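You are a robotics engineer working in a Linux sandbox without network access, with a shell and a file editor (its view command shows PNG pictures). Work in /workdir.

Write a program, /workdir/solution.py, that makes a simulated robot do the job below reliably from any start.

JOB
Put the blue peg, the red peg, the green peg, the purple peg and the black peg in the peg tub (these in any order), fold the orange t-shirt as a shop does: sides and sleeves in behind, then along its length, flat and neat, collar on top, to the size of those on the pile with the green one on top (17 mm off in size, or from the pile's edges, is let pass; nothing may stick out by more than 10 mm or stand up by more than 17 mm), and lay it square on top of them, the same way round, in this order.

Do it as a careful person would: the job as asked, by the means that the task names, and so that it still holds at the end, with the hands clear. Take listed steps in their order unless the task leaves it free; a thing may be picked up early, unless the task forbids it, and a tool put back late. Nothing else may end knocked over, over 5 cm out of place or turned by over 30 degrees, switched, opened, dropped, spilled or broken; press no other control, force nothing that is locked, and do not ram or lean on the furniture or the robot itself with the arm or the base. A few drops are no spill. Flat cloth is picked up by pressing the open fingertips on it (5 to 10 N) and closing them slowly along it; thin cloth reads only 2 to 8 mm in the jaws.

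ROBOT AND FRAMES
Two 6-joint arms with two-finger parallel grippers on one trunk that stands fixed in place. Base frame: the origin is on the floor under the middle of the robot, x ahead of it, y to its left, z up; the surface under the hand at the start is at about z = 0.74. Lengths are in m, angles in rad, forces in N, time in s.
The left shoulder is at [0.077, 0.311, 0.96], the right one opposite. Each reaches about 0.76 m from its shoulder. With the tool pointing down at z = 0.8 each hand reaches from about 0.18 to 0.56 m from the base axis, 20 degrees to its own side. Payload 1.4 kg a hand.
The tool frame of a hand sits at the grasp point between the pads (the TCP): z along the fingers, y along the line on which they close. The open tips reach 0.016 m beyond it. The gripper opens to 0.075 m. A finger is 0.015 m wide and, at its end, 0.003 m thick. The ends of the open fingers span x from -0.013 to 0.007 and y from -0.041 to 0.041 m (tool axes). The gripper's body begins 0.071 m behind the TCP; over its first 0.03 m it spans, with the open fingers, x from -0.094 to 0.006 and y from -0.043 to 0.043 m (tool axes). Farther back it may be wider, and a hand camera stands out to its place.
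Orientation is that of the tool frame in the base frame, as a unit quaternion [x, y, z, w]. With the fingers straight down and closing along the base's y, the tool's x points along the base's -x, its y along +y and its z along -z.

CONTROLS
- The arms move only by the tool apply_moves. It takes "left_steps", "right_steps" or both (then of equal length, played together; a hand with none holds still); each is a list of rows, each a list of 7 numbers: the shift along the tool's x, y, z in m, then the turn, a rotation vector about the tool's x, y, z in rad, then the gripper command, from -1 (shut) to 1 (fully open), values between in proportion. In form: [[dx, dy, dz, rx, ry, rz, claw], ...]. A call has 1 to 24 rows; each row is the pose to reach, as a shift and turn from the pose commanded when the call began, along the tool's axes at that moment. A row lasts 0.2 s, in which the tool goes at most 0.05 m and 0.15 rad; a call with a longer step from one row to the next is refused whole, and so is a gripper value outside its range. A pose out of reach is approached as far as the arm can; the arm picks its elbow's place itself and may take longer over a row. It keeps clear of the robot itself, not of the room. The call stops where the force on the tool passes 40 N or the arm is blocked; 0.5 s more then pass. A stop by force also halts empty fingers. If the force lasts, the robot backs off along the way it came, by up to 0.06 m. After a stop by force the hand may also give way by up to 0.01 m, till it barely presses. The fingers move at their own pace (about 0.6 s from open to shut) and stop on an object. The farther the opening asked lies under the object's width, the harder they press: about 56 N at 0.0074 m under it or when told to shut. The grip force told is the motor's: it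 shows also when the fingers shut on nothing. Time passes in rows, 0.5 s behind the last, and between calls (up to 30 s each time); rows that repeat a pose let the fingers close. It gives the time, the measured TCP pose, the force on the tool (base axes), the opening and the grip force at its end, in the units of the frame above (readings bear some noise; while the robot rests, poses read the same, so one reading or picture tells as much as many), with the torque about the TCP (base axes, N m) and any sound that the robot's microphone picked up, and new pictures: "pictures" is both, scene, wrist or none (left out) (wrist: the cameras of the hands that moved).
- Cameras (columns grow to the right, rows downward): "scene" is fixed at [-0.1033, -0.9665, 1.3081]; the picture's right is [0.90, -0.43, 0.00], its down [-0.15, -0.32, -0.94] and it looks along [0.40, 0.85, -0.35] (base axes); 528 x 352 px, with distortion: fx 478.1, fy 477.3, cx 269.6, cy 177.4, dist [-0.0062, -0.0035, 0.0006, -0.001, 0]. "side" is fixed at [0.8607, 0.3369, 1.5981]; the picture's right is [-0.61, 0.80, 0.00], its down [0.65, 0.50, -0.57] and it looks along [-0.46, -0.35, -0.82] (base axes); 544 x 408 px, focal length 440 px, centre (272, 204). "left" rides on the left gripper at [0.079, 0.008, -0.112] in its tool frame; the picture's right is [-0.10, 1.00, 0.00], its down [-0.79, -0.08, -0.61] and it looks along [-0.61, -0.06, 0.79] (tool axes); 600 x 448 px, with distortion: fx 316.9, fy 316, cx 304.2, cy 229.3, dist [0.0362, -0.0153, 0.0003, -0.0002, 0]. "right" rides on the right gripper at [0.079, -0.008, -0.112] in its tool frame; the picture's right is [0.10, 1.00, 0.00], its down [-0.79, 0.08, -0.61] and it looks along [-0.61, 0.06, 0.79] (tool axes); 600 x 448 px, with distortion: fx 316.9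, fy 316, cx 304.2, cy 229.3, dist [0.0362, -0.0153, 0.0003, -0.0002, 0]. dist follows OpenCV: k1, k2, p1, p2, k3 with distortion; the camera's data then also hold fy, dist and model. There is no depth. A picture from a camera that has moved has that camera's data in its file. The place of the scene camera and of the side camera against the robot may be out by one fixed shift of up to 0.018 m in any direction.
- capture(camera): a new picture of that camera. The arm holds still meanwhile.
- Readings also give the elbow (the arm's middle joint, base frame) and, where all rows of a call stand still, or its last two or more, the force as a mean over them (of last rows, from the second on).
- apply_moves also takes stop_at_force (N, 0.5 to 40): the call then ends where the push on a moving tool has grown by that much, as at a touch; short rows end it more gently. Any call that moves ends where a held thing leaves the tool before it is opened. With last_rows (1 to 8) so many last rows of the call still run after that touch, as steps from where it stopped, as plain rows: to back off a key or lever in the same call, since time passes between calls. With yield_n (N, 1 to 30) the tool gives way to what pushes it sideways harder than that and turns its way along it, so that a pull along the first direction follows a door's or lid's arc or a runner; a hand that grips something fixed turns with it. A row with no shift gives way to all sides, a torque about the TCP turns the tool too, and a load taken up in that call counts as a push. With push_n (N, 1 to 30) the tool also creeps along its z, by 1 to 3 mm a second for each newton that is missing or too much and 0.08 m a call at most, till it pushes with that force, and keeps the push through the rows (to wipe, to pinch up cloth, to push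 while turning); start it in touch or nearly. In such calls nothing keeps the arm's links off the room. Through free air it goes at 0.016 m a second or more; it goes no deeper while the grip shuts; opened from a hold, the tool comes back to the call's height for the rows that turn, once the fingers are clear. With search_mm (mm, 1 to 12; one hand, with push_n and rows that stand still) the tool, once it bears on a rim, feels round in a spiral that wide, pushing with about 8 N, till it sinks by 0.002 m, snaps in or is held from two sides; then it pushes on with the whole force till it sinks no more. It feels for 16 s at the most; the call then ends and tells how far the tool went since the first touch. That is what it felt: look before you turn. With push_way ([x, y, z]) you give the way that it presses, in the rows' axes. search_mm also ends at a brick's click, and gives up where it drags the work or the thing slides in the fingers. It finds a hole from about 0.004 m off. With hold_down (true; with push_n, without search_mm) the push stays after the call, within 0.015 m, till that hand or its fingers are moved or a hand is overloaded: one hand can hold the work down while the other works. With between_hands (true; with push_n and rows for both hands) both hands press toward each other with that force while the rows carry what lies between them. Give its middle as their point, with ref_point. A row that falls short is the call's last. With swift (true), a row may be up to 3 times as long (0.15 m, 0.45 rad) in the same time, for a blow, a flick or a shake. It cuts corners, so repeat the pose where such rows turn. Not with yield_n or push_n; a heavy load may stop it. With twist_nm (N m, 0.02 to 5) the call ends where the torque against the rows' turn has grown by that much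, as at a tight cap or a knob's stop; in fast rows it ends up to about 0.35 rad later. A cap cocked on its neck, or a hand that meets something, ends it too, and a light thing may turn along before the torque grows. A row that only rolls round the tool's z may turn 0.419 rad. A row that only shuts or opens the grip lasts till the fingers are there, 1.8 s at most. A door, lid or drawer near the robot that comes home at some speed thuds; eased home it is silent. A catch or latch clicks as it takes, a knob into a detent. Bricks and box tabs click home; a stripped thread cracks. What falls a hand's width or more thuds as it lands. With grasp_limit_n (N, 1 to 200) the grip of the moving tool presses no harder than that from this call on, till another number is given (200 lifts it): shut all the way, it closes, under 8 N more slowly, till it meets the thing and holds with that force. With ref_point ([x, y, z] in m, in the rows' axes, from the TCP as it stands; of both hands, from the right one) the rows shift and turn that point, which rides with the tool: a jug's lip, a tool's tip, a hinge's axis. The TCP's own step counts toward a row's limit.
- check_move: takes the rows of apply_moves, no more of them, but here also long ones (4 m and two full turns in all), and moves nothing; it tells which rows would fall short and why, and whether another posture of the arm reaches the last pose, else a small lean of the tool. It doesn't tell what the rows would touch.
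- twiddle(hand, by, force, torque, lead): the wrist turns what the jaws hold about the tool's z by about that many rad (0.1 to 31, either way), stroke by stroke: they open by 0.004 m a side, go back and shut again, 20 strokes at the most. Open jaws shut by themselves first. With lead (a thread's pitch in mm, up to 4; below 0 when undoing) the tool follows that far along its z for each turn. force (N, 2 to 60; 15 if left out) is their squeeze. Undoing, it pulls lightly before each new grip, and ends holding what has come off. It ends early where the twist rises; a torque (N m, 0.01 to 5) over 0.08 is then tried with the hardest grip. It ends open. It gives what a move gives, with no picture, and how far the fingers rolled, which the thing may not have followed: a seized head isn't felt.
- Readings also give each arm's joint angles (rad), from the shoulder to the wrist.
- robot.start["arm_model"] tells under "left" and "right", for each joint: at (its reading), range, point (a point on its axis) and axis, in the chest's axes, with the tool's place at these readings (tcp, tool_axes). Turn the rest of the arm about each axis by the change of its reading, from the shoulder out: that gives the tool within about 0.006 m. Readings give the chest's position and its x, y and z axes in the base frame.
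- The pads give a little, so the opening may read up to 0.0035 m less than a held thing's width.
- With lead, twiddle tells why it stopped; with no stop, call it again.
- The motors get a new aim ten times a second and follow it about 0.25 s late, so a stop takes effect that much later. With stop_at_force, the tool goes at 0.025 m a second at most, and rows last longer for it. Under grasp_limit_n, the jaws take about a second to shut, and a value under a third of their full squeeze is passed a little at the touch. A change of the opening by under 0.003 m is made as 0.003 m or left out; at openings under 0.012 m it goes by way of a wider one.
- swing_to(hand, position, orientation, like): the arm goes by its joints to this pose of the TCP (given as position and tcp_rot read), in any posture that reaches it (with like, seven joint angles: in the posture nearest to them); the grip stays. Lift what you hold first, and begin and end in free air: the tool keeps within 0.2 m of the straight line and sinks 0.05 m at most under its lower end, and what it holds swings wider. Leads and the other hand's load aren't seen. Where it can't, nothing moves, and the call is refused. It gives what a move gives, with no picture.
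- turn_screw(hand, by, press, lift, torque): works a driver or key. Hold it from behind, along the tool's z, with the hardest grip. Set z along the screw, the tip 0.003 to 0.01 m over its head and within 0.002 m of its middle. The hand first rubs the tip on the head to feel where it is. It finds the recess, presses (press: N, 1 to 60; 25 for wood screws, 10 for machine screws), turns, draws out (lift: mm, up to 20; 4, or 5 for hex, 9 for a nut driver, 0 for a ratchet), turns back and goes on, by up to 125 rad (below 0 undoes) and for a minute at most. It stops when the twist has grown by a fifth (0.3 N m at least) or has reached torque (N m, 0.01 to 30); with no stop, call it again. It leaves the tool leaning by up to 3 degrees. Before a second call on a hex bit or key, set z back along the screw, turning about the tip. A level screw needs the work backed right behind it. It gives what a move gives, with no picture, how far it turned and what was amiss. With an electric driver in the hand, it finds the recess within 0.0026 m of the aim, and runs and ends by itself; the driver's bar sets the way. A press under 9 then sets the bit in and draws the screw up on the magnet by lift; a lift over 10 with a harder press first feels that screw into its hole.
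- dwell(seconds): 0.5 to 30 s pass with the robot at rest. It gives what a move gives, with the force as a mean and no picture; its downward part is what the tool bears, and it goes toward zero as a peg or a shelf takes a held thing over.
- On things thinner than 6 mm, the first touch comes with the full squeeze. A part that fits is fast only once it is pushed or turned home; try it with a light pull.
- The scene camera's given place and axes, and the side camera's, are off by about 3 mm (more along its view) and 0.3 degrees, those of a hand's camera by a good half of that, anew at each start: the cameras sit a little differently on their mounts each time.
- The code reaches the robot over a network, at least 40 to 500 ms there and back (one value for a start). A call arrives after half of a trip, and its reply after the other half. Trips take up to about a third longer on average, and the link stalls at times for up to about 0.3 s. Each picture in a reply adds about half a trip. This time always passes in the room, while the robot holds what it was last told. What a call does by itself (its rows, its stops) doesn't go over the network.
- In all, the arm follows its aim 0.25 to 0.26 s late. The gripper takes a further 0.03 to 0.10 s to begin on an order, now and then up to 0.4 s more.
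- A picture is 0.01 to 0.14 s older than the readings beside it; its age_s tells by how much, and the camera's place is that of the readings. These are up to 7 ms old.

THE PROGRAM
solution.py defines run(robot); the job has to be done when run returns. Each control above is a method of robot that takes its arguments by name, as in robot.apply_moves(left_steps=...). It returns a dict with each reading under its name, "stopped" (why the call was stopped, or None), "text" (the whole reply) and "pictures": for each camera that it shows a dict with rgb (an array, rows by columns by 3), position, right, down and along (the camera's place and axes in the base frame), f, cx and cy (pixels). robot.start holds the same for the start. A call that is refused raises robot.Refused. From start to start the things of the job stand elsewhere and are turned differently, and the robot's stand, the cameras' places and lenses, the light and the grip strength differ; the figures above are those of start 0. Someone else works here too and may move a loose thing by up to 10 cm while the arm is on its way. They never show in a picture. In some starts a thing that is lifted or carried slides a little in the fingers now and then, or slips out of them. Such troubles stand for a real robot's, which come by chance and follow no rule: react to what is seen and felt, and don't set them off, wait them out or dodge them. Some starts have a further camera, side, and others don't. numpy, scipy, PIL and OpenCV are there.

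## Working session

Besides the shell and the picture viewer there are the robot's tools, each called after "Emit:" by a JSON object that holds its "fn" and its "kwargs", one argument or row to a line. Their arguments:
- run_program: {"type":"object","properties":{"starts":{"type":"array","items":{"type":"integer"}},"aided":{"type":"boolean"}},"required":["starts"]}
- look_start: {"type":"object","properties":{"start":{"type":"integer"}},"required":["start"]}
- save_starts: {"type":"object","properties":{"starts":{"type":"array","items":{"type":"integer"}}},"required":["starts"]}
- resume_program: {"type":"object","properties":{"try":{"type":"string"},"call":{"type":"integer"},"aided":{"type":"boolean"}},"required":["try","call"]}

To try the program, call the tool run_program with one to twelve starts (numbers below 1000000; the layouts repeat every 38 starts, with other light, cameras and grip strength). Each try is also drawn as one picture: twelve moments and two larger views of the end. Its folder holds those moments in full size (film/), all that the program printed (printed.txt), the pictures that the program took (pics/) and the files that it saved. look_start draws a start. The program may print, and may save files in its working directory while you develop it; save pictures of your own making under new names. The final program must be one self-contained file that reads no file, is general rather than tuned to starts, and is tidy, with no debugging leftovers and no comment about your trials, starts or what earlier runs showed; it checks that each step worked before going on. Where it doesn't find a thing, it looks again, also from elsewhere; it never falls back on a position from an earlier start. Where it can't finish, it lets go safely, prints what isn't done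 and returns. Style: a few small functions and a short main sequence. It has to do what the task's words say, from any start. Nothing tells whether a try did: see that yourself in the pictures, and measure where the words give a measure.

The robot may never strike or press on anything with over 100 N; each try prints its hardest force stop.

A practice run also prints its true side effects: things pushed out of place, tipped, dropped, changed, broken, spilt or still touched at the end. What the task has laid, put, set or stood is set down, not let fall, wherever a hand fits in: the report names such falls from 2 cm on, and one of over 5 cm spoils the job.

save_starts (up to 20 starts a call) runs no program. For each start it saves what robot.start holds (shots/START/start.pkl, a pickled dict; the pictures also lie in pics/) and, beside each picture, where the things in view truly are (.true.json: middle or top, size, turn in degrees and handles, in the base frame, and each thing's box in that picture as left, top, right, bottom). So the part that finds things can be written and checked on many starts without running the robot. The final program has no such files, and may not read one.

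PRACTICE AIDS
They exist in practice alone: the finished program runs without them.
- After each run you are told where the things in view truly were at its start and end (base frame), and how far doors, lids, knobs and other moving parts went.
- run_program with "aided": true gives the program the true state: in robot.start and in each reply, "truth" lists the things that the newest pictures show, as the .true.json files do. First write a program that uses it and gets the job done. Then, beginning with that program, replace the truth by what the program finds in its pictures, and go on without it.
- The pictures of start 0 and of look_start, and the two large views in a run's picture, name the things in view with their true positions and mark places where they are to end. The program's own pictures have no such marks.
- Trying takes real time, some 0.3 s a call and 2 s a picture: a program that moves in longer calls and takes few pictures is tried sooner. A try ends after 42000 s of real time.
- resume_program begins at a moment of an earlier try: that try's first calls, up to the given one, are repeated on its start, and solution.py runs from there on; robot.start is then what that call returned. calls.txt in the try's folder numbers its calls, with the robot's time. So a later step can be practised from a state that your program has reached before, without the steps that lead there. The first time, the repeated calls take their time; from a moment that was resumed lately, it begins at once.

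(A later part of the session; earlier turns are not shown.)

```bash
cd /workdir; cat src/b_see.py; cat dev/harness.py dev/x11.py; cat build.sh; cat dev/v.py
```

```text
# ---------------------------------------------------------------- seeing

def table_colour(rgb, known=None):
    """The colour of the bright plain surfaces in a picture, or the known one if it shows few of them."""
    pixels = rgb[::3, ::3].reshape(-1, 3).astype(np.float32) + 1
    plain = pixels[(pixels.min(1) > 0.66 * pixels.max(1)) & (pixels.mean(1) > (60 if known is None else 0.6 * known.mean()))]
    if known is not None and len(plain) < 0.1 * len(pixels):
        return known
    return np.median(plain[plain.sum(1) > 0.85 * np.percentile(plain.sum(1), 90)], 0)


class Picture:
    """A picture of a hand camera. Its place follows the arm's calibration."""

    def __init__(self, data, arm):
        self.arm, self.q = arm, arm.q
        self.colour = cv2.GaussianBlur(data["rgb"].astype(np.float32), (0, 0), 0.8) / table_colour(data["rgb"], arm.white)
        self.K = np.array([[data["f"], 0, data["cx"]], [0, data.get("fy", data["f"]), data["cy"]], [0, 0, 1.0]])
        self.dist = np.array(data.get("dist", np.zeros(5)), float)
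        tip, R = arm.chain(self.q)[:2]
        self.mount = R.T @ (data["position"] - tip), R.T @ np.array([data["right"], data["down"], data["along"]]).T

    def place(self):
        tip, R = self.arm.corrected(self.q)[:2]
        return tip + R @ (self.mount[0] + self.arm.errors[6:9]), R @ rot(self.arm.errors[9:12]) @ self.mount[1]

    def rays(self, pixels):
        if not len(pixels):
            return np.zeros((0, 3))
        flat = cv2.undistortPoints(np.asarray(pixels, float).reshape(-1, 1, 2), self.K, self.dist)[:, 0]
        rays = np.c_[flat, np.ones(len(flat))]
        return rays / np.linalg.norm(rays, axis=1, keepdims=True)

    def ground(self, pixels, z):
        """Where the pixels' rays meet the height z."""
        c, R = self.place()
        d = self.rays(pixels) @ R.T
        return c + d * ((z - c[2]) / np.minimum(d[:, 2], -1e-3))[:, None]

    def sample(self, image, points):
        """An image's values at a grid of base points; NaN where these are not seen."""
        c, R = self.place()
        seen = (points - c) @ R
        flat = seen[..., :2] / np.maximum(seen[..., 2:], 1e-4)
        r2 = np.minimum((flat ** 2).sum(-1, keepdims=True), 3)
        xy = flat * (1 + self.dist[0] * r2 + self.dist[1] * r2 ** 2) * self.K.diagonal()[:2] + self.K[:2, 2]
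        xy = np.clip(xy, -9, 2000).astype(np.float32)
        return cv2.remap(np.where(self.hidden, np.nan, image).astype(np.float32), xy[..., 0], xy[..., 1],
                         cv2.INTER_LINEAR, borderValue=np.nan)

    @cached_property
    def dark(self):
        _, saturation, value = self.hsv
        return (value < 0.2) | ((value < 0.38) & (saturation < 0.45))

    @cached_property
    def hidden(self):
        """The robot's own dark parts, with what they mirror between them, and the picture's border."""
        labels = cv2.connectedComponents(self.dark.astype(np.uint8))[1]
        own = np.isin(labels, labels[-1][labels[-1] > 0]).astype(np.uint8)
        own = cv2.morphologyEx(own, cv2.MORPH_CLOSE, np.ones((1, 85)))
        own[[0, -1]] = own[:, [0, -1]] = 1
        return cv2.dilate(own, np.ones((7, 7))) > 0

    @cached_property
    def hsv(self):
        return np.moveaxis(cv2.cvtColor(self.colour, cv2.COLOR_RGB2HSV), -1, 0)

    def mask(self, name):
        hue, saturation, value = self.hsv
        if name == "black":
            found = self.dark & (saturation < 0.6) & ~self.hidden
        else:
            middle, reach, least = HUES[name]
            found = (np.abs(wrap(hue - middle, 360)) < reach) & (saturation > least) & (saturation * value > 0.09)
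        return cv2.morphologyEx(found.astype(np.uint8), cv2.MORPH_OPEN, np.ones((3, 3)))

    def blobs(self, name, least=100):
        """For each patch of a colour, the pixels of its outline that are seen steeply and not hidden."""
        found, across = [], np.arange(-4, 5.01, 0.5)
        for c in cv2.findContours(self.mask(name), cv2.RETR_EXTERNAL, cv2.CHAIN_APPROX_NONE)[0]:
            if cv2.contourArea(c) < least:
                continue
            t = (np.roll(c, -3, 0) - np.roll(c, 3, 0))[:, 0]
            keep = ~self.hidden[c[:, 0, 1], c[:, 0, 0]] & t.any(1)
            keep &= (self.rays(c[:, 0]) @ self.place()[1].T)[:, 2] < -0.4
            if keep.sum() < 12:
                continue
            c, n = c[keep, 0], (np.c_[-t[:, 1], t[:, 0]] / np.linalg.norm(t + 1e-6, axis=1, keepdims=True))[keep]
            xy = (c[:, None] + n[:, None] * across[:, None]).astype(np.float32)
            v = cv2.remap(self.colour, xy[..., 0], xy[..., 1], cv2.INTER_LINEAR, borderMode=cv2.BORDER_REPLICATE)
            if name != "black":
                v = v - v.mean(2, keepdims=True)
            step = v[:, :1] - v[:, -1:]
            share = np.clip(((v - v[:, -1:]) * step).sum(2) / ((step ** 2).sum(2) + 1e-6), 0, 1)
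            found.append(c + n * (across[0] - 0.25 + 0.5 * share.sum(1, keepdims=True)))
        return found

    @cached_property
    def cloth(self):
        """The outline of the orange shirt, as pixels."""
        return np.vstack([np.zeros((0, 2))] + self.blobs("orange", 1500))


HUES = {"orange": (23, 11, 0.5), "yellow": (52, 14, 0.5), "green": (135, 45, 0.2),
        "red": (355, 14, 0.5), "blue": (215, 28, 0.4), "purple": (280, 32, 0.3)}


CORNERS = np.array([[0.5, 0.5], [0.5, -0.5], [-0.5, -0.5], [-0.5, 0.5]])
PEG, TUB, RIM = np.array([0.076, 0.022]), np.array([0.123, 0.123]), TABLE + 0.06


def hull(pixels):
    """Those of an outline's pixels that lie on its convex hull."""
    return pixels[nearest_side(pixels, cv2.convexHull(pixels.astype(np.float32))[:, 0])[1] < 1.5]


def fit_box(pic, pixels, heights, size=None):
    """Pose (x, y, yaw along its length) and size of a box that fills an outline between some heights."""
    layers = np.array([pic.ground(pixels, z)[:, :2] for z in heights])
    (x, y), sides, turn = cv2.minAreaRect((layers.mean(0) * 1000).astype(np.float32))
    guess = np.array([x / 1000, y / 1000, rad(turn + 90 * (sides[0] < sides[1])), max(sides) / 1000, min(sides) / 1000])

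    def misfit(v):
        return (np.abs(local(v, layers)) - (v[3:] if size is None else np.array(size)) / 2).max(2).min(0)

    best = guess
    for scale in (0.006, 0.0015):
        best = least_squares(lambda v: np.r_[misfit(v), (v - guess) * [0.05, 0.05, 0, 0.05, 0.05]], best, loss="cauchy", f_scale=scale,
                             x_scale=[1, 1, 10, 1, 1]).x
    return best[:3], best[3:], np.median(np.abs(misfit(best)))


# The shirt's outline as it lies open: distance from the hem, and from the middle line.
HALF = np.array([[0.0, 0.166], [0.267, 0.166], [0.2505, 0.2045], [0.3444, 0.2615], [0.4028, 0.1653],
                 [0.4424, 0.0674], [0.4536, 0.0543], [0.4428, 0.0311], [0.439, 0.0]])
OUTLINE = np.vstack([HALF, HALF[-2::-1] * [1, -1]])
CLOTH = TABLE + 0.002


def match_shirt(pics):
    """The rough pose (middle of the hem, heading to the collar) of the open shirt, and how well it fits."""
    cell = 0.005
    grid = np.stack(np.meshgrid(np.arange(-0.1, 1.2, cell), np.arange(-1.0, 0.6, cell), [CLOTH], indexing="ij"), -1)[:, :, 0]
    seen = np.sign(np.nansum([p.sample(2.0 * p.mask("orange") - 1, grid) for p in pics], 0)).astype(np.float32)
    best = 0, None
    for yaw in rad(np.arange(-40, 41, 4)):
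        inside = np.zeros((160, 160), np.uint8)
        cv2.fillPoly(inside, [np.int32(placed((0.2, 0.4, yaw), OUTLINE)[:, 1::-1] / cell)], 1)
        template = 2.0 * inside - cv2.dilate(inside, np.ones((17, 17)))
        _, score, _, (col, row) = cv2.minMaxLoc(cv2.matchTemplate(seen, template.astype(np.float32), cv2.TM_CCORR))
        if score / np.abs(template).sum() > best[0]:
            best = score / np.abs(template).sum(), np.r_[grid[row, col, :2] + [0.2, 0.4], yaw]
    return best[::-1]


def nearest_side(points, polygon):
    """For each point, the index of the nearest side of a polygon and the distance to it."""
    d = np.roll(polygon, -1, 0) - polygon
    t = np.clip(((points[:, None] - polygon) * d).sum(2) / (d * d).sum(1), 0, 1)
    gap = np.linalg.norm(points[:, None] - polygon - t[..., None] * d, axis=2)
    return gap.argmin(1), gap.min(1)


def calibrate(arm, pics, shirt):
    """Fits an arm's errors and the open shirt's pose to the outlines in that arm's pictures."""
    spread = np.r_[rad([1.0, 0.8, 1.3, 2.5, 2.0, 2.5]), [0.002] * 3, rad([0.3] * 3), [0.003] * 3]

    def misfit(x, views):
        arm.correct(x[3:])
        corners, out = placed(x[:3], OUTLINE, CLOTH), []
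        for pic, rays, sides in views:
            c, R = pic.place()
            n = np.cross(corners - c, np.roll(corners, -1, 0) - c)
            out.append(pic.K[0, 0] * ((n / np.linalg.norm(n, axis=1, keepdims=True))[sides] * (rays @ R.T)).sum(1))
        return np.concatenate(out)

    def cost(x, views, scale):
        e = misfit(x, views)
        return np.r_[0.3 * e / (1 + (e / scale) ** 2) ** 0.3, (x[:3] - shirt) / 0.1, x[3:] / spread]

    x = np.r_[shirt, arm.errors]
    for scale in (20, 8, 3, 1.5, 1.5):
        views = []
        for pic in pics:
            points = local(x[:3], pic.ground(pic.cloth[::6], CLOTH))
            sides, gap = nearest_side(points, OUTLINE)
            views.append((pic, pic.rays(pic.cloth[::6][gap < 0.06]), sides[gap < 0.06]))
        if sum(len(v[1]) for v in views) < 30:
            raise Failed("too little of the shirt is seen")
        x = least_squares(cost, x, args=(views, scale), x_scale=0.01, max_nfev=6).x
    return x[:3], np.median(np.abs(misfit(x, views)))


def align(known, points, pose, step=0.04):
    """The pose near a guess at which a known part of the shirt's outline lies on the seen points."""
    if min(len(known), len(points)) < 30:
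        raise Failed("too little of the shirt is seen")
    tree, middle = cKDTree(points[:, :2]), known.mean(0)
    known, best = known[::len(known) // 200 + 1] - middle, np.r_[placed(pose, middle)[:2], pose[2]]
    moves = np.array(list(product((0, -1, 1, -2, 2), repeat=3))) * [1, 1, 2.5]
    while step > 0.0005:
        best = min(best + step * moves, key=lambda x: np.minimum(tree.query(placed(x, known)[:, :2])[0], step + 0.006).mean())
        step /= 2
    return np.r_[placed(best, -middle)[:2], best[2]]


def merged(first, second, pose):
    """Two views of one outline near a pose, each moved half way to the other."""
    other = align(local(pose, second), first, pose, 0.005)
    return placed((pose + other) / 2, np.vstack([local(other, first), local(pose, second)]))


def frame_round(points, yaw):
    """The pose of the box with a given heading that encloses an outline, and the box's size."""
    low, high = np.percentile(local((0, 0, yaw), points), [1, 99], axis=0)
    return np.r_[placed((0, 0, yaw), (low + high) / 2)[:2], yaw], high - low


def median(values):
    if len(values) < 3:
        raise Failed("an edge of the shirt is not where it should be")
    return np.median(values)


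def edge_at(outline, u, side):
    """How far from the middle line an outline lies on one side, about u along it."""
    v = side * outline[np.abs(outline[:, 0] - u) < 0.025, 1]
    return median(v[v > 0.04])


def table_edge(pic, shirt):
    """The x up to which the table is seen to go on in front of the hem."""
    x = shirt[0] - np.arange(0.015, 0.2, 0.002)
    grid = np.stack(np.meshgrid(x, shirt[1] + np.arange(-0.08, 0.08, 0.005), [TABLE]), -1)[:, :, 0]
    light = np.nan_to_num(pic.sample(pic.colour.mean(2), grid))
    ends = np.abs(light[:, 4:] - light[:, :-4]) > 0.07 * light[:, :-4]
    ends[:, -1] = True
    return np.median(x[ends.argmax(1)[light[:, 0] > 0]]) if light[:, 0].any() else x[0]


def see_pile(pic):
    """Pose (middle, heading to the collar) of the green shirt, or None; its print lies away from the collar."""
    for pixels in sorted(pic.blobs("green", 1500), key=len, reverse=True):
        pose, size, error = fit_box(pic, pixels, TABLE + np.array([0.028, 0.036]))
        spots = np.stack(np.meshgrid(np.linspace(-0.4, 0.4, 60) * size[0], np.linspace(-0.35, 0.35, 30) * size[1]), -1)
        printed = pic.sample(pic.colour[..., 0] > 0.6, placed(pose, spots, TABLE + 0.04)) > 0.5
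        if np.abs(size - [0.207, 0.176]).max() < 0.022 and error < 0.004 and printed.any():
            return frame_round(pic.ground(pixels, TABLE + 0.032), wrap(pose[2] + np.pi * (spots[printed, 0].mean() > 0)))[0]
    return None


def see_peg(pic, colour):
    """Pose (middle, heading along it) of a peg that lies on the table, or None."""
    found = []
    for pixels in pic.blobs(colour, 120):
        if np.ptp(pic.ground(pixels, TABLE), axis=0).max() < 0.13:
            pose, size, error = fit_box(pic, hull(pixels), TABLE + np.array([0.002, 0.008, 0.015]))
            around = pic.sample(pic.hsv[2], placed(pose, CORNERS[None] * (PEG + 0.03)))
            if (np.abs(size - PEG) < [0.016, 0.011]).all() and pose[0] > 0.13 and (around > 0.4).sum() > 1 + (colour == "black"):
                found.append((np.abs(size - PEG).sum() + error, pose))
    return min(found, key=lambda f: f[0])[1] if found else None


def see_tub(pic):
    """Pose of the yellow tub, or None."""
    patches = [b for b in pic.blobs("yellow", 300) if np.ptp(pic.ground(b, RIM), axis=0).max() > 0.04]
    if patches:
        pixels = np.vstack(patches)[::2]
        pose, _, error = fit_box(pic, pixels, np.linspace(TABLE + 0.004, RIM, 7), TUB)
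        if error < 0.003 and np.ptp(local(pose, pic.ground(pixels, RIM)), axis=0).min() > 0.09:
            return pose
    return None


# ---------------------------------------------------------------- development harness
import os, pickle, time, traceback
np.set_printoptions(precision=4, suppress=True, linewidth=200)
T0 = time.time()
def say(*a):
    with open('dev.txt', 'a') as f:
        print('[%5.1f|%4.0f]' % (Spy.t, time.time() - T0), *[round(float(x), 4) if isinstance(x, (float, np.floating)) else x for x in a], file=f)
class Spy:
    t = 0.0
    def __init__(s, robot):
        Spy.me = s; s.r = robot; s.start = robot.start; s.Refused = robot.Refused; s.n = 0; s.log = []; s.truth = robot.start.get('truth'); s.last = robot.start
    def __getattr__(s, name):
        f = getattr(s.r, name)
        def call(**kw):
            r = f(**kw); s.n += 1
            Spy.t = r.get('t', Spy.t); s.truth = r.get('truth', s.truth)
            if 'left_opening' in r: s.last = r
            if r.get('stopped'): say('STOPPED', s.n, r['stopped'][:90])
            elif 'out of reach' in r.get('text', ''): say('SHORT', s.n, r['text'].split('as the arm can:')[-1].split('\n')[0][:100])
            s.log.append((name, dict(kw), {k: v for k, v in r.items() if k != 'pictures'}))
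            return r
        return call
def start_no():
    import re
    m = re.search(r'start(\d+)', os.getcwd()); return int(m.group(1)) if m else 0
SNAP = [0]
def ortho(pic, z=0.745, x=(0.12, 0.84), y=(-0.9, 0.15), res=0.0015):
    X, Y = np.meshgrid(np.arange(x[1], x[0], -res), np.arange(y[1], y[0], -res), indexing='ij')
    G = np.stack([X, Y, np.full(X.shape, z)], -1)
    return np.nan_to_num(np.dstack([pic.sample(pic.colour[..., k], G) for k in (2, 1, 0)]) * 215).clip(0, 255).astype(np.uint8)
def keep(im, tag):
    SNAP[0] += 1; cv2.imwrite('s%02d_%s.jpg' % (SNAP[0], tag), im, [1, 93])
def note(rig, tag, *a, arm=None, snap=False, pics=(), truth=None):
    r = Spy.me
    for t in (r.truth or []) if truth else []:
        if truth + ' t-shirt' in t['name']: a += ('TRUE', t['centre'][:2], t.get('yaw', ''))
    if arm:
        p, R = arm.pose(); g, G = arm.goal(); h = arm.name
        a += ('err', ((p - g) * 1000).round(1), 'tilt %.0f' % np.degrees(np.arccos(-R[2, 2])), 'Fz', r.last[h + '_contact_force'][2], 'open', arm.opening, 'grip', r.last[h + '_gripper_force'])
    if pics and r.truth:
        a += tuple('top %.3f' % t['top_z'] for t in r.truth if 'orange' in t['name'])
    say('#%d' % r.n, tag, *a)
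    if snap: keep(r.capture(camera=arm.name)['pictures'][arm.name]['rgb'][..., ::-1], tag)
    for p in pics: keep((p.colour[..., ::-1] * 215).clip(0, 255).astype(np.uint8), tag)
def run(robot):
    spy = Spy(robot)
    try:
        experiment(spy)
    except Exception:
        say([l for l in traceback.format_exc().split('\n') if l.startswith('Failed')], traceback.format_exc()[-700:]); print(traceback.format_exc()[-200:])
    finally:
        pickle.dump((robot.start, spy.log), open('log.pkl', 'wb'))
def save(rig, tag, **kw):
    """State for a later resume."""
    arms = {a.name: {k: v for k, v in a.__dict__.items() if k != 'obstacles'} for a in rig.arms}
    pickle.dump((rig.robot.n, arms, rig.obstacles, kw), open(tag + '.pkl', 'wb')); say('saved', tag, 'call', rig.robot.n)
def restore(robot, run, tag):
    n, arms, obstacles, kw = pickle.load(open('/workdir/runs/%s/%s.pkl' % (run, tag), 'rb'))
    rig = Rig.__new__(Rig); rig.robot, rig.obstacles, rig.arms = robot, obstacles, []
    for name in ('left', 'right'):
        a = Arm.__new__(Arm); a.__dict__.update(arms[name]); a.obstacles = obstacles; rig.arms.append(a)
    rig.left, rig.right = rig.arms; robot.n = n
    robot.last = [r for _, _, r in pickle.load(open('/workdir/runs/%s/log.pkl' % run, 'rb'))[1][:n] if 'left_opening' in r][-1]
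    return rig, kw
def note_side(rig, pile):
    arm = rig.right; p = placed(pile, (0, -0.17), 0.85)
    try:
        rig.go(arm, p, stance(arm, p, pile[2] + np.pi / 2, 0, 55, 45), OPEN)
    except Failed:
        pass
    note(rig, "side", pics=[rig.look(arm)])

def experiment(robot):
    say(time.ctime())
    job(robot)
    say('FINISHED')
# dev build: sh build.sh x11
(cat src/a_arm.py src/b_see.py src/c_pegs.py src/c_cloth.py; sed 's/^def run(/def job(/' src/d_main.py; cat dev/harness.py dev/$1.py) > solution.py
"""Helpers: load a run with its calibration; ortho views."""
import re
exec(open('/workdir/src/a_arm.py').read()+open('/workdir/src/b_see.py').read())
exec(open('/workdir/dev/ld.py').read())
class Run:
    def __init__(s,name):
        s.d=glob.glob('/workdir/runs/'+name)[-1]; s.name=s.d.split('/')[-1].replace('start','')
        s.st,s.arms,s.pics,s.log=load_run(s.d); s.txt=open(s.d+'/dev.txt').read()
        f=glob.glob(s.d+'/strip.pkl')+glob.glob(s.d+'/found.pkl')
        if f:
            A=pickle.load(open(f[0],'rb'))[1]
            for h,a in s.arms.items(): a.errors,a.shift=A[h]['errors'],A[h]['shift']
    def lines(s,tag):
        out=[]
        for l in s.txt.split('\n'):
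            m=re.match(r'\[.*?\] #(\d+) '+tag+r'\b(.*)',l)
            if m: out.append((int(m.group(1)),[float(x) for x in re.findall(r'-?\d+\.\d*(?:e-?\d+)?',m.group(2))]))
        return out
    def pic(s,call,hand='right'):
        return [p for p in s.pics if p.call<=call and p.arm.name==hand][-1]
    def truth(s,call,name):
        for _,_,r in s.log[:call][::-1]:
            for t in r.get('truth') or []:
                if name in t['name']: return t
def view(pic,pose,z,half=(0.16,0.14),res=0.001,box=None):
    U,V=np.meshgrid(np.arange(half[0],-half[0],-res),np.arange(half[1],-half[1],-res),indexing='ij')
    Gd=placed(pose,np.stack([U,V],-1),z); hid=pic.hidden; pic.__dict__['hidden']=np.zeros_like(hid)
    im=np.nan_to_num(np.dstack([pic.sample(pic.colour[...,k],Gd) for k in (2,1,0)])*215).clip(0,255).astype(np.uint8); pic.__dict__['hidden']=hid
    if box is not None:
        for g,col in ((0,(255,0,0)),(0.01,(0,0,255))):
            cv2.rectangle(im,(int((half[1]-box[1]/2-g)/res),int((half[0]-box[0]/2-g)/res)),(int((half[1]+box[1]/2+g)/res),int((half[0]+box[0]/2+g)/res)),col,1)
    return im
```

```bash
cd /workdir; ls runs | grep ^020; for s in 166 171 178; do echo == $s; sed -n '/LAID/,$p' runs/020_start$s/dev.txt | cut -c1-230 | head -60; done
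```

```text
020_start158
020_start159
020_start160
020_start166
020_start167
020_start170
020_start171
020_start172
020_start178
020_start181
020_start183
020_start184
== 166
[582.8|6013] #342 LAID [0.003  0.0047] 1.8617 [0.2206 0.1755]
[582.8|6013] saved laid call 342
[589.3|6031] #345 side top 0.820
[598.0|6202] #351 touch err [-1.3 -0.8  5.2] tilt 0 Fz 7.7 open 0.0748 grip 0.0
[599.0|6250] #352 dragged [-0.0028 -0.0028  0.0007] err [1.6 2.  4.5] tilt 1 Fz 4.8 open 0.0751 grip 0.2
[599.7|6293] #353 dragged [-0.0026 -0.0016  0.001 ] err [4.1 3.7 4.3] tilt 1 Fz 5.5 open 0.0751 grip 0.0
[600.5|6326] #354 dragged [-0.0024 -0.001   0.0011] err [6.4 4.7 4.3] tilt 2 Fz 5.1 open 0.0751 grip 0.0
[607.2|6408] #358 packet [ 0.3971 -0.2412  0.0776] [0.2195 0.1766] fit [0.2098 0.1631] 0.0017 TRUE [0.394, -0.239]  top 0.820
[607.2|6408] #358 SQUARED [0.0042 0.0022] 1.942 [0.2195 0.1766]
[612.8|6420] #360 side top 0.820
[612.8|6420] #360 home [ 0.0788 -0.3442] -26.6404
[612.8|6420] #360 push -1.5708 [-0.0195  0.0945] [ 0.3929 -0.2435  0.0437] to [ 0.4269 -0.4318  0.3317] of 17 17
[623.0|6457] #366 leg 0.0 err [ 7.3 -7.3  0.6] tilt 22 Fz -0.3 open 0.0745 grip 0.0
[624.2|6483] #367 leg -0.0004 err [  1.5 -15.   -0.2] tilt 23 Fz -0.1 open 0.0745 grip 0.1
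[625.4|6504] #368 leg 0.0001 err [  1.  -11.4  -0.3] tilt 23 Fz -1.3 open 0.0745 grip 0.0
[626.5|6530] #369 leg 0.0003 err [ -2.  -12.8  -1.3] tilt 23 Fz -1.8 open 0.0745 grip 0.1
[627.9|6561] #370 leg 0.0011 err [ -1.2 -11.9  -1.9] tilt 23 Fz -2.1 open 0.0745 grip 0.1
[629.1|6583] #371 leg 0.0017 err [ -5.2 -12.7  -1.9] tilt 23 Fz -1.5 open 0.0745 grip 0.0
[629.9|6600] #372 leg 0.0019 err [ -5.9 -13.3  -1.3] tilt 23 Fz -2.0 open 0.0745 grip 0.0
[629.9|6600] #372 pushed err [ -5.9 -13.3  -1.3] tilt 23 Fz -2.0 open 0.0745 grip 0.0
[639.5|6631] #377 packet [ 0.4353 -0.4541  0.4524] [0.2218 0.1814] fit [0.197  0.1725] 0.0064 TRUE [0.423, -0.448]  top 0.819
[639.5|6631] #377 home [-0.0106 -0.1392] -3.2219
[639.5|6631] #377 push -1.5708 [0.     0.0945] [ 0.4353 -0.4541  0.4524] to [ 0.4983 -0.5836  0.4524] of 13 13
[646.9|6652] STOPPED 382 stopped in row 1 (right hand): the force on the tool passed its limit at 42 N (the reading
[649.7|6660] #385 leg 0.0 err [-22.3  21.5   4.9] tilt 41 Fz 29.9 open 0.0742 grip 0.1
[650.7|6664] STOPPED 386 stopped in row 2 (right hand): the force on the tool passed its limit at 50 N (the reading
[652.3|6669] #388 pushed err [-0.1  0.4 -0. ] tilt 40 Fz -0.4 open 0.0751 grip 0.0
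[656.2|6685] #392 packet [ 0.4352 -0.4445  0.2896] [0.2171 0.175 ] fit [0.2012 0.1612] 0.0021 TRUE [0.423, -0.448]  top 0.819
[657.6|6691] #394 packet [ 0.4324 -0.4458  0.3287] [0.213  0.1752] fit [0.2025 0.1523] 0.0068 TRUE [0.423, -0.448]  top 0.819
[657.6|6691] #394 home [ 0.0067 -0.1483] -10.3106
[657.6|6691] #394 push -1.5708 [-0.0097  0.0945] [ 0.4324 -0.4458  0.3287] to [ 0.4856 -0.5795  0.4367] of 13 13
[665.9|6719] #400 leg 0.0 err [-14.   18.5   3.8] tilt 42 Fz 30.1 open 0.0742 grip 0.0
[666.9|6723] STOPPED 401 stopped in row 2 (right hand): the force on the tool passed its limit at 45 N (the reading
[668.5|6728] #403 pushed err [-0.1 -0.3  0.1] tilt 40 Fz 0.5 open 0.0751 grip 0.1
[672.4|6745] #407 packet [ 0.4342 -0.4432  0.2895] [0.2179 0.1749] fit [0.2025 0.1621] 0.002 TRUE [0.423, -0.448]  top 0.819
[673.4|6750] #409 packet [ 0.4325 -0.4471  0.3307] [0.2124 0.1749] fit [0.2019 0.1521] 0.0068 TRUE [0.423, -0.448]  top 0.819
[673.4|6750] #409 home [ 0.0068 -0.147 ] -10.1925
[673.4|6750] #409 push -1.5708 [-0.0097  0.0945] [ 0.4325 -0.4471  0.3307] to [ 0.4859 -0.5807  0.4387] of 13 13
[681.7|6777] #415 leg 0.0 err [-13.5  18.7   3.6] tilt 42 Fz 31.2 open 0.0737 grip 0.0
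[682.7|6780] STOPPED 416 stopped in row 2 (right hand): the force on the tool passed its limit at 45 N (the reading
[684.2|6785] #418 pushed err [-0.1  0.1 -0.1] tilt 40 Fz 0.0 open 0.0748 grip 0.1
[688.2|6799] #422 packet [ 0.4347 -0.4439  0.2971] [0.2171 0.175 ] fit [0.2022 0.1637] 0.0021 TRUE [0.423, -0.448]  top 0.819
[689.4|6802] #424 packet [ 0.4327 -0.4464  0.3405] [0.2128 0.1753] fit [0.2023 0.1516] 0.007 TRUE [0.423, -0.448]  top 0.819
[689.4|6802] #424 home [ 0.0049 -0.1476] -9.6329
[689.4|6803] #424 push -1.5708 [-0.0097  0.0945] [ 0.4327 -0.4464  0.3405] to [ 0.4875 -0.5796  0.4485] of 13 13
[697.8|6824] STOPPED 430 stopped in row 2 (right hand): the force on the tool passed its limit at 42 N (the reading
[699.4|6828] #432 pushed err [0. 0. 0.] tilt 41 Fz 1.0 open 0.0748 grip 0.1
[703.4|6845] #436 packet [ 0.4336 -0.4436  0.2891] [0.2164 0.1746] fit [0.2011 0.1623] 0.0061 TRUE [0.423, -0.448]  top 0.819
[703.4|6845] #436 home [ 0.0109 -0.1496] -12.5764
[703.4|6845] #436 push -1.5708 [-0.0195  0.0945] [ 0.4336 -0.4436  0.2891] to [ 0.488  -0.5766  0.5051] of 13 13
[711.8|6868] #442 leg 0.0 err [-14.2  19.    3.2] tilt 41 Fz 28.2 open 0.0742 grip 0.0
[713.1|6873] STOPPED 443 stopped in row 3 (right hand): the force on the tool passed its limit at 44 N (the reading
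[714.6|6879] #445 pushed err [-0.7 -0.4  0.3] tilt 36 Fz 0.3 open 0.0751 grip 0.1
[718.4|6889] #449 packet [ 0.4351 -0.4413  0.2987] [0.2176 0.1754] fit [0.2024 0.1636] 0.002 TRUE [0.423, -0.448]  top 0.819
[719.4|6893] #451 packet [ 0.4329 -0.4463  0.3322] [0.2137 0.1754] fit [0.2026 0.1611] 0.0021 TRUE [0.423, -0.448]  top 0.819
[719.4|6893] #451 home [ 0.0059 -0.1477] -10.1097
[719.4|6893] #451 push -1.5708 [-0.0097  0.0945] [ 0.4329 -0.4463  0.3322] to [ 0.4865 -0.5798  0.4402] of 13 13
[727.7|6913] #457 leg 0.0 err [-13.6  19.1   3.9] tilt 42 Fz 30.7 open 0.0737 grip 0.1
[728.6|6916] STOPPED 458 stopped in row 2 (right hand): the force on the tool passed its limit at 47 N (the reading
[730.2|6922] #460 pushed err [-0.2  0.4  0.8] tilt 40 Fz 1.2 open 0.0745 grip 0.1
== 171
[625.9|6702] #329 LAID [0.0026 0.008 ] 3.318 [0.2377 0.1907]
[625.9|6702] saved laid call 329
[633.1|6727] #332 side top 0.818
[643.5|6871] #338 touch err [0.6 0.6 2.8] tilt 0 Fz 7.2 open 0.075 grip 0.0
[644.7|6906] #339 dragged [-0.0019 -0.0057 -0.0013] err [2.5 6.3 4.1] tilt 1 Fz 3.7 open 0.075 grip 0.0
[645.6|6934] #340 dragged [-0.0009 -0.0037 -0.0005] err [3.4 9.9 3.5] tilt 2 Fz 5.0 open 0.075 grip 0.1
[646.8|6966] #341 dragged [-0.0016 -0.0033 -0.0008] err [ 4.9 13.2  3.9] tilt 2 Fz 4.6 open 0.075 grip 0.0
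[654.3|7062] #345 packet [ 0.3888 -0.2148  0.1064] [0.2393 0.1929] fit [0.2232 0.1822] 0.0012 TRUE [0.371, -0.213]  top 0.817
[654.3|7062] #345 SQUARED [0.003  0.0041] 2.5362 [0.2393 0.1929]
[661.4|7082] #348 side top 0.817
[661.4|7082] #348 home [ 0.1904 -0.5647] -11.5533
[661.4|7082] #348 push -1.5708 [-0.0195  0.0945] [ 0.3861 -0.2191  0.0621] to [ 0.4277 -0.4181  0.3681] of 18 18
[671.5|7105] #354 leg 0.0 err [4.4 8.8 2. ] tilt 20 Fz 4.3 open 0.075 grip 0.5
[672.9|7120] #355 leg -0.0013 err [10.4 11.3  3.1] tilt 19 Fz 4.6 open 0.075 grip 0.0
[674.3|7151] #356 leg -0.0024 err [12.   9.4  2.8] tilt 20 Fz 4.3 open 0.075 grip 0.1
[675.7|7183] #357 leg -0.0026 err [ 3.9 -3.3  1.3] tilt 22 Fz 2.6 open 0.075 grip 0.7
[677.1|7220] #358 leg -0.0016 err [ 5.  -3.6 -0.2] tilt 22 Fz 0.2 open 0.0747 grip 0.2
[678.5|7257] #359 leg -0.0003 err [ 2.1 -4.6 -1.6] tilt 22 Fz -1.8 open 0.0747 grip 0.1
[679.7|7282] #360 leg 0.0011 err [ 0.5 -6.1 -1.5] tilt 23 Fz -2.9 open 0.0747 grip 0.1
[679.7|7282] #360 pushed err [ 0.5 -6.1 -1.5] tilt 23 Fz -2.9 open 0.0747 grip 0.1
[689.7|7320] #365 packet [ 0.4347 -0.4166  0.44  ] [0.2345 0.1842] fit [0.2215 0.1364] 0.0034 TRUE [0.415, -0.422]  top 0.816
[689.7|7320] #365 home [ 0.0088 -0.3958] 10.0944
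[689.7|7320] #365 push -1.5708 [0.     0.0945] [ 0.4347 -0.4166  0.44  ] to [ 0.5216 -0.6012  0.44  ] of 18 18
[699.2|7345] #371 leg 0.0 err [-13.   12.1   0. ] tilt 42 Fz 16.3 open 0.0744 grip 0.0
[700.9|7353] STOPPED 372 stopped in row 3 (right hand): the force on the tool passed its limit at 42 N (the reading
[702.8|7358] #374 pushed err [0.7 0.9 0.7] tilt 36 Fz 4.3 open 0.0747 grip 0.1
[707.4|7378] #378 packet [ 0.439  -0.4215  0.4478] [0.2342 0.198 ] fit [0.22   0.1862] 0.0012 TRUE [0.415, -0.422]  top 0.817
[708.9|7383] #380 packet [ 0.4366 -0.4175  0.4476] [0.2327 0.1908] fit [0.2213 0.138 ] 0.0054 TRUE [0.415, -0.422]  top 0.817
[708.9|7383] #380 home [ 0.0044 -0.3942] 10.5326
[708.9|7383] #380 push -1.5708 [0.     0.0945] [ 0.4366 -0.4175  0.4476] to [ 0.5249 -0.6014  0.4476] of 18 18
[718.3|7408] #386 leg 0.0 err [-14.5  12.2  -0.6] tilt 42 Fz 18.4 open 0.0744 grip 0.1
[720.0|7419] STOPPED 387 stopped in row 3 (right hand): the force on the tool passed its limit at 42 N (the reading
[721.9|7424] #389 pushed err [0.8 0.7 0.8] tilt 35 Fz 4.6 open 0.0747 grip 0.1
[726.7|7443] #393 packet [ 0.44   -0.4206  0.4501] [0.235  0.1977] fit [0.2206 0.186 ] 0.0015 TRUE [0.415, -0.422]  top 0.817
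[728.2|7447] #395 packet [ 0.4368 -0.418   0.4491] [0.2336 0.1911] fit [0.2214 0.1387] 0.0039 TRUE [0.415, -0.422]  top 0.817
[728.2|7447] #395 home [ 0.0039 -0.3936] 10.6183
[728.2|7447] #395 push -1.5708 [0.     0.0945] [ 0.4368 -0.418   0.4491] to [ 0.5254 -0.6018  0.4491] of 18 18
[737.8|7468] #401 leg 0.0 err [-13.2  12.   -0.1] tilt 43 Fz 18.2 open 0.0744 grip 0.0
[739.4|7479] STOPPED 402 stopped in row 3 (right hand): the force on the tool passed its limit at 42 N (the reading
[741.4|7483] #404 pushed err [0.6 1.  0.9] tilt 36 Fz 4.6 open 0.0747 grip 0.0
[746.0|7500] #408 packet [ 0.4398 -0.4211  0.4518] [0.2343 0.198 ] fit [0.2206 0.185 ] 0.0016 TRUE [0.415, -0.422]  top 0.817
[747.4|7504] #410 packet [ 0.4359 -0.4179  0.4496] [0.2323 0.1904] fit [0.2208 0.1381] 0.0054 TRUE [0.415, -0.422]  top 0.817
[747.4|7504] #410 home [ 0.0044 -0.3941] 10.6457
[747.4|7504] #410 push -1.5708 [0.     0.0945] [ 0.4359 -0.4179  0.4496] to [ 0.5246 -0.6016  0.4496] of 18 18
[757.0|7526] #416 leg 0.0 err [-14.5  12.5  -0.6] tilt 42 Fz 22.4 open 0.0738 grip 0.1
[758.5|7534] STOPPED 417 stopped in row 3 (right hand): the force on the tool passed its limit at 43 N (the reading
[760.5|7538] #419 pushed err [0.6 0.7 0.8] tilt 35 Fz 3.7 open 0.0744 grip 0.1
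[765.1|7554] #423 packet [ 0.4397 -0.4211  0.45  ] [0.2349 0.1978] fit [0.2205 0.1847] 0.0016 TRUE [0.415, -0.422]  top 0.817
[766.5|7558] #425 packet [ 0.4358 -0.4177  0.4475] [0.2327 0.1909] fit [0.2211 0.1381] 0.0043 TRUE [0.415, -0.422]  top 0.817
[766.5|7558] #425 home [ 0.0052 -0.3944] 10.5278
[766.5|7558] #425 push -1.5708 [0.     0.0945] [ 0.4358 -0.4177  0.4475] to [ 0.5241 -0.6016  0.4475] of 18 18
[776.1|7580] #431 leg 0.0 err [-15.2  13.2  -0.6] tilt 42 Fz 19.6 open 0.0744 grip 0.0
[777.7|7592] STOPPED 432 stopped in row 3 (right hand): the force on the tool passed its limit at 43 N (the reading
[779.6|7597] #434 pushed err [-0.4  0.2  0.1] tilt 35 Fz 4.1 open 0.0747 grip 0.0
[784.3|7612] #438 packet [ 0.4393 -0.4214  0.4519] [0.2343 0.1976] fit [0.2204 0.1843] 0.0016 TRUE [0.415, -0.422]  top 0.817
[785.8|7618] #440 packet [ 0.4366 -0.4175  0.4483] [0.2335 0.1909] fit [0.2209 0.1385] 0.0047 TRUE [0.415, -0.422]  top 0.817
[785.8|7618] #440 home [ 0.0041 -0.3942] 10.5718
[785.8|7618] #440 push -1.5708 [0.     0.0945] [ 0.4366 -0.4175  0.4483] to [ 0.5251 -0.6014  0.4483] of 18 18
[795.1|7639] #446 leg 0.0 err [-12.3  11.4   0.1] tilt 44 Fz 16.7 open 0.0738 grip 0.0
[796.8|7652] STOPPED 447 stopped in row 3 (right hand): the force on the tool passed its limit at 41 N (the reading
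== 178
[662.2|6434] #362 LAID [ 0.0015 -0.0027] -1.8269 [0.2332 0.1732]
[662.2|6434] saved laid call 362
[662.2|6436] #363 side top 0.825
[673.0|6480] #369 touch err [-6.2  0.4 -4.2] tilt 1 Fz 4.4 open 0.0745 grip 0.1
[674.2|6516] #370 dragged [-0.0025  0.0017 -0.0006] err [-3.7 -1.3 -3.6] tilt 1 Fz 2.7 open 0.0745 grip 0.2
[675.1|6549] #371 dragged [-0.002   0.0011 -0.0005] err [-1.8 -2.4 -3.6] tilt 1 Fz 2.0 open 0.0745 grip 0.1
[676.1|6582] #372 dragged [-0.0017  0.0004 -0.0005] err [-0.2 -2.9 -3.5] tilt 1 Fz 2.8 open 0.0745 grip 0.0
[681.6|6639] #375 packet [ 0.3965 -0.2911  0.1003] [0.2353 0.1749] fit [0.2064 0.1616] 0.0017 TRUE [0.39, -0.288]  top 0.824
[681.6|6639] #375 SQUARED [ 0.0016 -0.0046] -2.0222 [0.2353 0.1749]
[681.6|6640] #376 side top 0.824
[681.6|6641] #376 home [ 0.0108 -0.4697] 16.4703
[681.6|6641] #376 push -1.5708 [-0.0097  0.0945] [ 0.3943 -0.2868  0.1356] to [ 0.4363 -0.4862  0.2886] of 18 18
[694.1|6686] #381 leg 0.0 err [-6.8 -3.8 -7. ] tilt 23 Fz -1.4 open 0.0748 grip 0.1
[695.5|6724] #382 leg 0.005 err [-9.3 -2.  -7.9] tilt 22 Fz -1.4 open 0.0748 grip 0.0
[696.8|6751] #383 leg 0.0071 err [-9.6 -1.8 -7.4] tilt 22 Fz -1.8 open 0.0748 grip 0.3
[698.4|6778] #384 leg 0.0074 err [-6.7 -0.5 -3.8] tilt 22 Fz 0.4 open 0.0748 grip 0.1
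[699.7|6805] #385 leg 0.005 err [-4.6  0.1 -0.7] tilt 23 Fz 0.1 open 0.0748 grip 0.0
[701.1|6825] #386 leg 0.0021 err [-1.4 -0.7  2.2] tilt 23 Fz 2.8 open 0.0748 grip 0.0
[702.2|6843] #387 leg -0.0008 err [ 0.4 -0.3  4.2] tilt 24 Fz 7.3 open 0.0748 grip 0.0
[702.2|6843] #387 pushed err [ 0.4 -0.3  4.2] tilt 24 Fz 7.3 open 0.0748 grip 0.0
[712.5|6876] #392 packet [ 0.4522 -0.491   0.2876] [0.2271 0.1856] fit [0.2007 0.1598] 0.0014 TRUE [0.446, -0.487]  top 0.824
[712.5|6876] #392 home [-0.0581 -0.2537] 25.178
[712.5|6876] #392 push -1.5708 [0.0195 0.0945] [ 0.4522 -0.491   0.2876] to [ 0.4813 -0.6921 -0.0184] of 18 18
[727.3|6918] #399 leg 0.0 err [ 1.  -0.   2.8] tilt 22 Fz 3.5 open 0.075 grip 0.1
[728.8|6944] #400 leg -0.0019 err [3.9 1.4 6.7] tilt 23 Fz 4.4 open 0.075 grip 0.0
[730.2|6966] #401 leg -0.0052 err [ 5.4 -0.1 12.2] tilt 23 Fz 6.2 open 0.075 grip 0.1
[731.6|6989] #402 leg -0.007 err [ 8.2 -4.1 17.1] tilt 23 Fz 6.2 open 0.075 grip 0.1
[732.9|7011] #403 leg -0.007 err [10.7 -5.4 17.7] tilt 24 Fz 4.0 open 0.075 grip 0.0
[734.3|7030] #404 leg -0.007 err [ 8.9 -3.2 17.5] tilt 24 Fz 5.8 open 0.075 grip 0.0
[735.4|7047] #405 leg -0.007 err [ 7.8 -5.3 17.5] tilt 24 Fz 3.8 open 0.075 grip 0.0
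[735.4|7047] #405 pushed err [ 7.8 -5.3 17.5] tilt 24 Fz 3.8 open 0.075 grip 0.0
[746.8|7099] #410 packet [ 0.4872 -0.6963 -0.0853] [0.2284 0.171 ] fit [0.1967 0.152 ] 0.0035 TRUE [0.481, -0.693]  top 0.823
[746.8|7099] #410 home [-0.014  -0.0558] 3.8113
[746.8|7099] #410 push -1.5708 [0.0195 0.0945] [ 0.4872 -0.6963 -0.0853] to [ 0.4799 -0.7558 -0.1753] of 6 6
[762.2|7175] #417 leg 0.0 err [ 4.7 -2.   8.4] tilt 23 Fz 8.3 open 0.0749 grip 0.0
[763.6|7200] #418 leg -0.0058 err [10.3 -6.1 15.3] tilt 25 Fz 7.7 open 0.0749 grip 0.0
[764.7|7225] #419 leg -0.007 err [11.5 -9.3 16.9] tilt 25 Fz 8.4 open 0.0749 grip 0.1
[764.7|7225] #419 pushed err [11.5 -9.3 16.9] tilt 25 Fz 8.4 open 0.0749 grip 0.1
[776.1|7288] #424 packet [ 0.4471 -0.7832 -0.4815] [0.2315 0.1736] fit [0.2171 0.1629] 0.0018 TRUE [0.441, -0.773]  top 0.823
[777.8|7293] #426 packet [ 0.4436 -0.7824 -0.4876] [0.2281 0.1765] fit [0.1963 0.16  ] 0.0014 TRUE [0.441, -0.773]  top 0.823
[777.8|7293] #426 home [0.0072 0.0396] -19.2408
[783.1|7305] FINISHED
```

```bash
cd /workdir; python dev/v4.py '020*' side 0; cat dev/v4.py; cat dev/p1.py
```

```text
exec(open('/workdir/dev/v.py').read())
F=[];L=[]
for d in sorted(glob.glob('/workdir/runs/'+sys.argv[1])):
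    for f in sorted(glob.glob(d+'/s*_'+sys.argv[2]+'.jpg'))[int(sys.argv[3]):][:1]:
        F.append(cv2.imread(f)); L.append(d.split('start')[-1]+f.split('/')[-1])
mont(F,4,'/workdir/dev/a.png',0.7,L)
exec(open('/workdir/dev/v.py').read())
for d in sorted(glob.glob('/workdir/runs/'+sys.argv[1])):
    r=Run(d.split('/')[-1]); a=r.arms['right']
    P=r.lines('push'); E=r.lines('pushed'); H=r.lines('home'); 
    def z(c):
        rep=[x for _,_,x in r.log[:c] if 'right_opening' in x][-1]; q=np.array(rep['right_joint angles'])[JOINTS]; p,R=a.corrected(q); return p,R,rep
    for c,v in E:
        pc,pv=[x for x in P if x[0]<c][-1]; p0,_,r0=z(c-2); p1,R,r1=z(c-1)
        nxt=[k for k,_ in H if k>c]; k=nxt[0] if nxt else len(r.log)
        T={n:r.truth(k,n+' t-shirt') for n in('cream','green','orange')}
        s=''
        if T['cream'] and T['green']: s='g-c %s'%((np.array(T['green']['centre'][:2])-T['cream']['centre'][:2])*1e3).round()
        if T['orange'] and T['green']: s+=' o-g %s'%((np.array(T['orange']['centre'][:2])-T['green']['centre'][:2])*1e3).round()
        print(r.name,c,'way %.0f'%np.degrees(pv[0]),'at',p1[:2].round(2),'z0 %.0f z1 %.0f'%((p0[2]-TABLE)*1e3,(p1[2]-TABLE)*1e3),'err',v[:3],'tilt %.0f'%np.degrees(np.arccos(-R[2,2])),'F',r1['right_contact_force'],s)
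```

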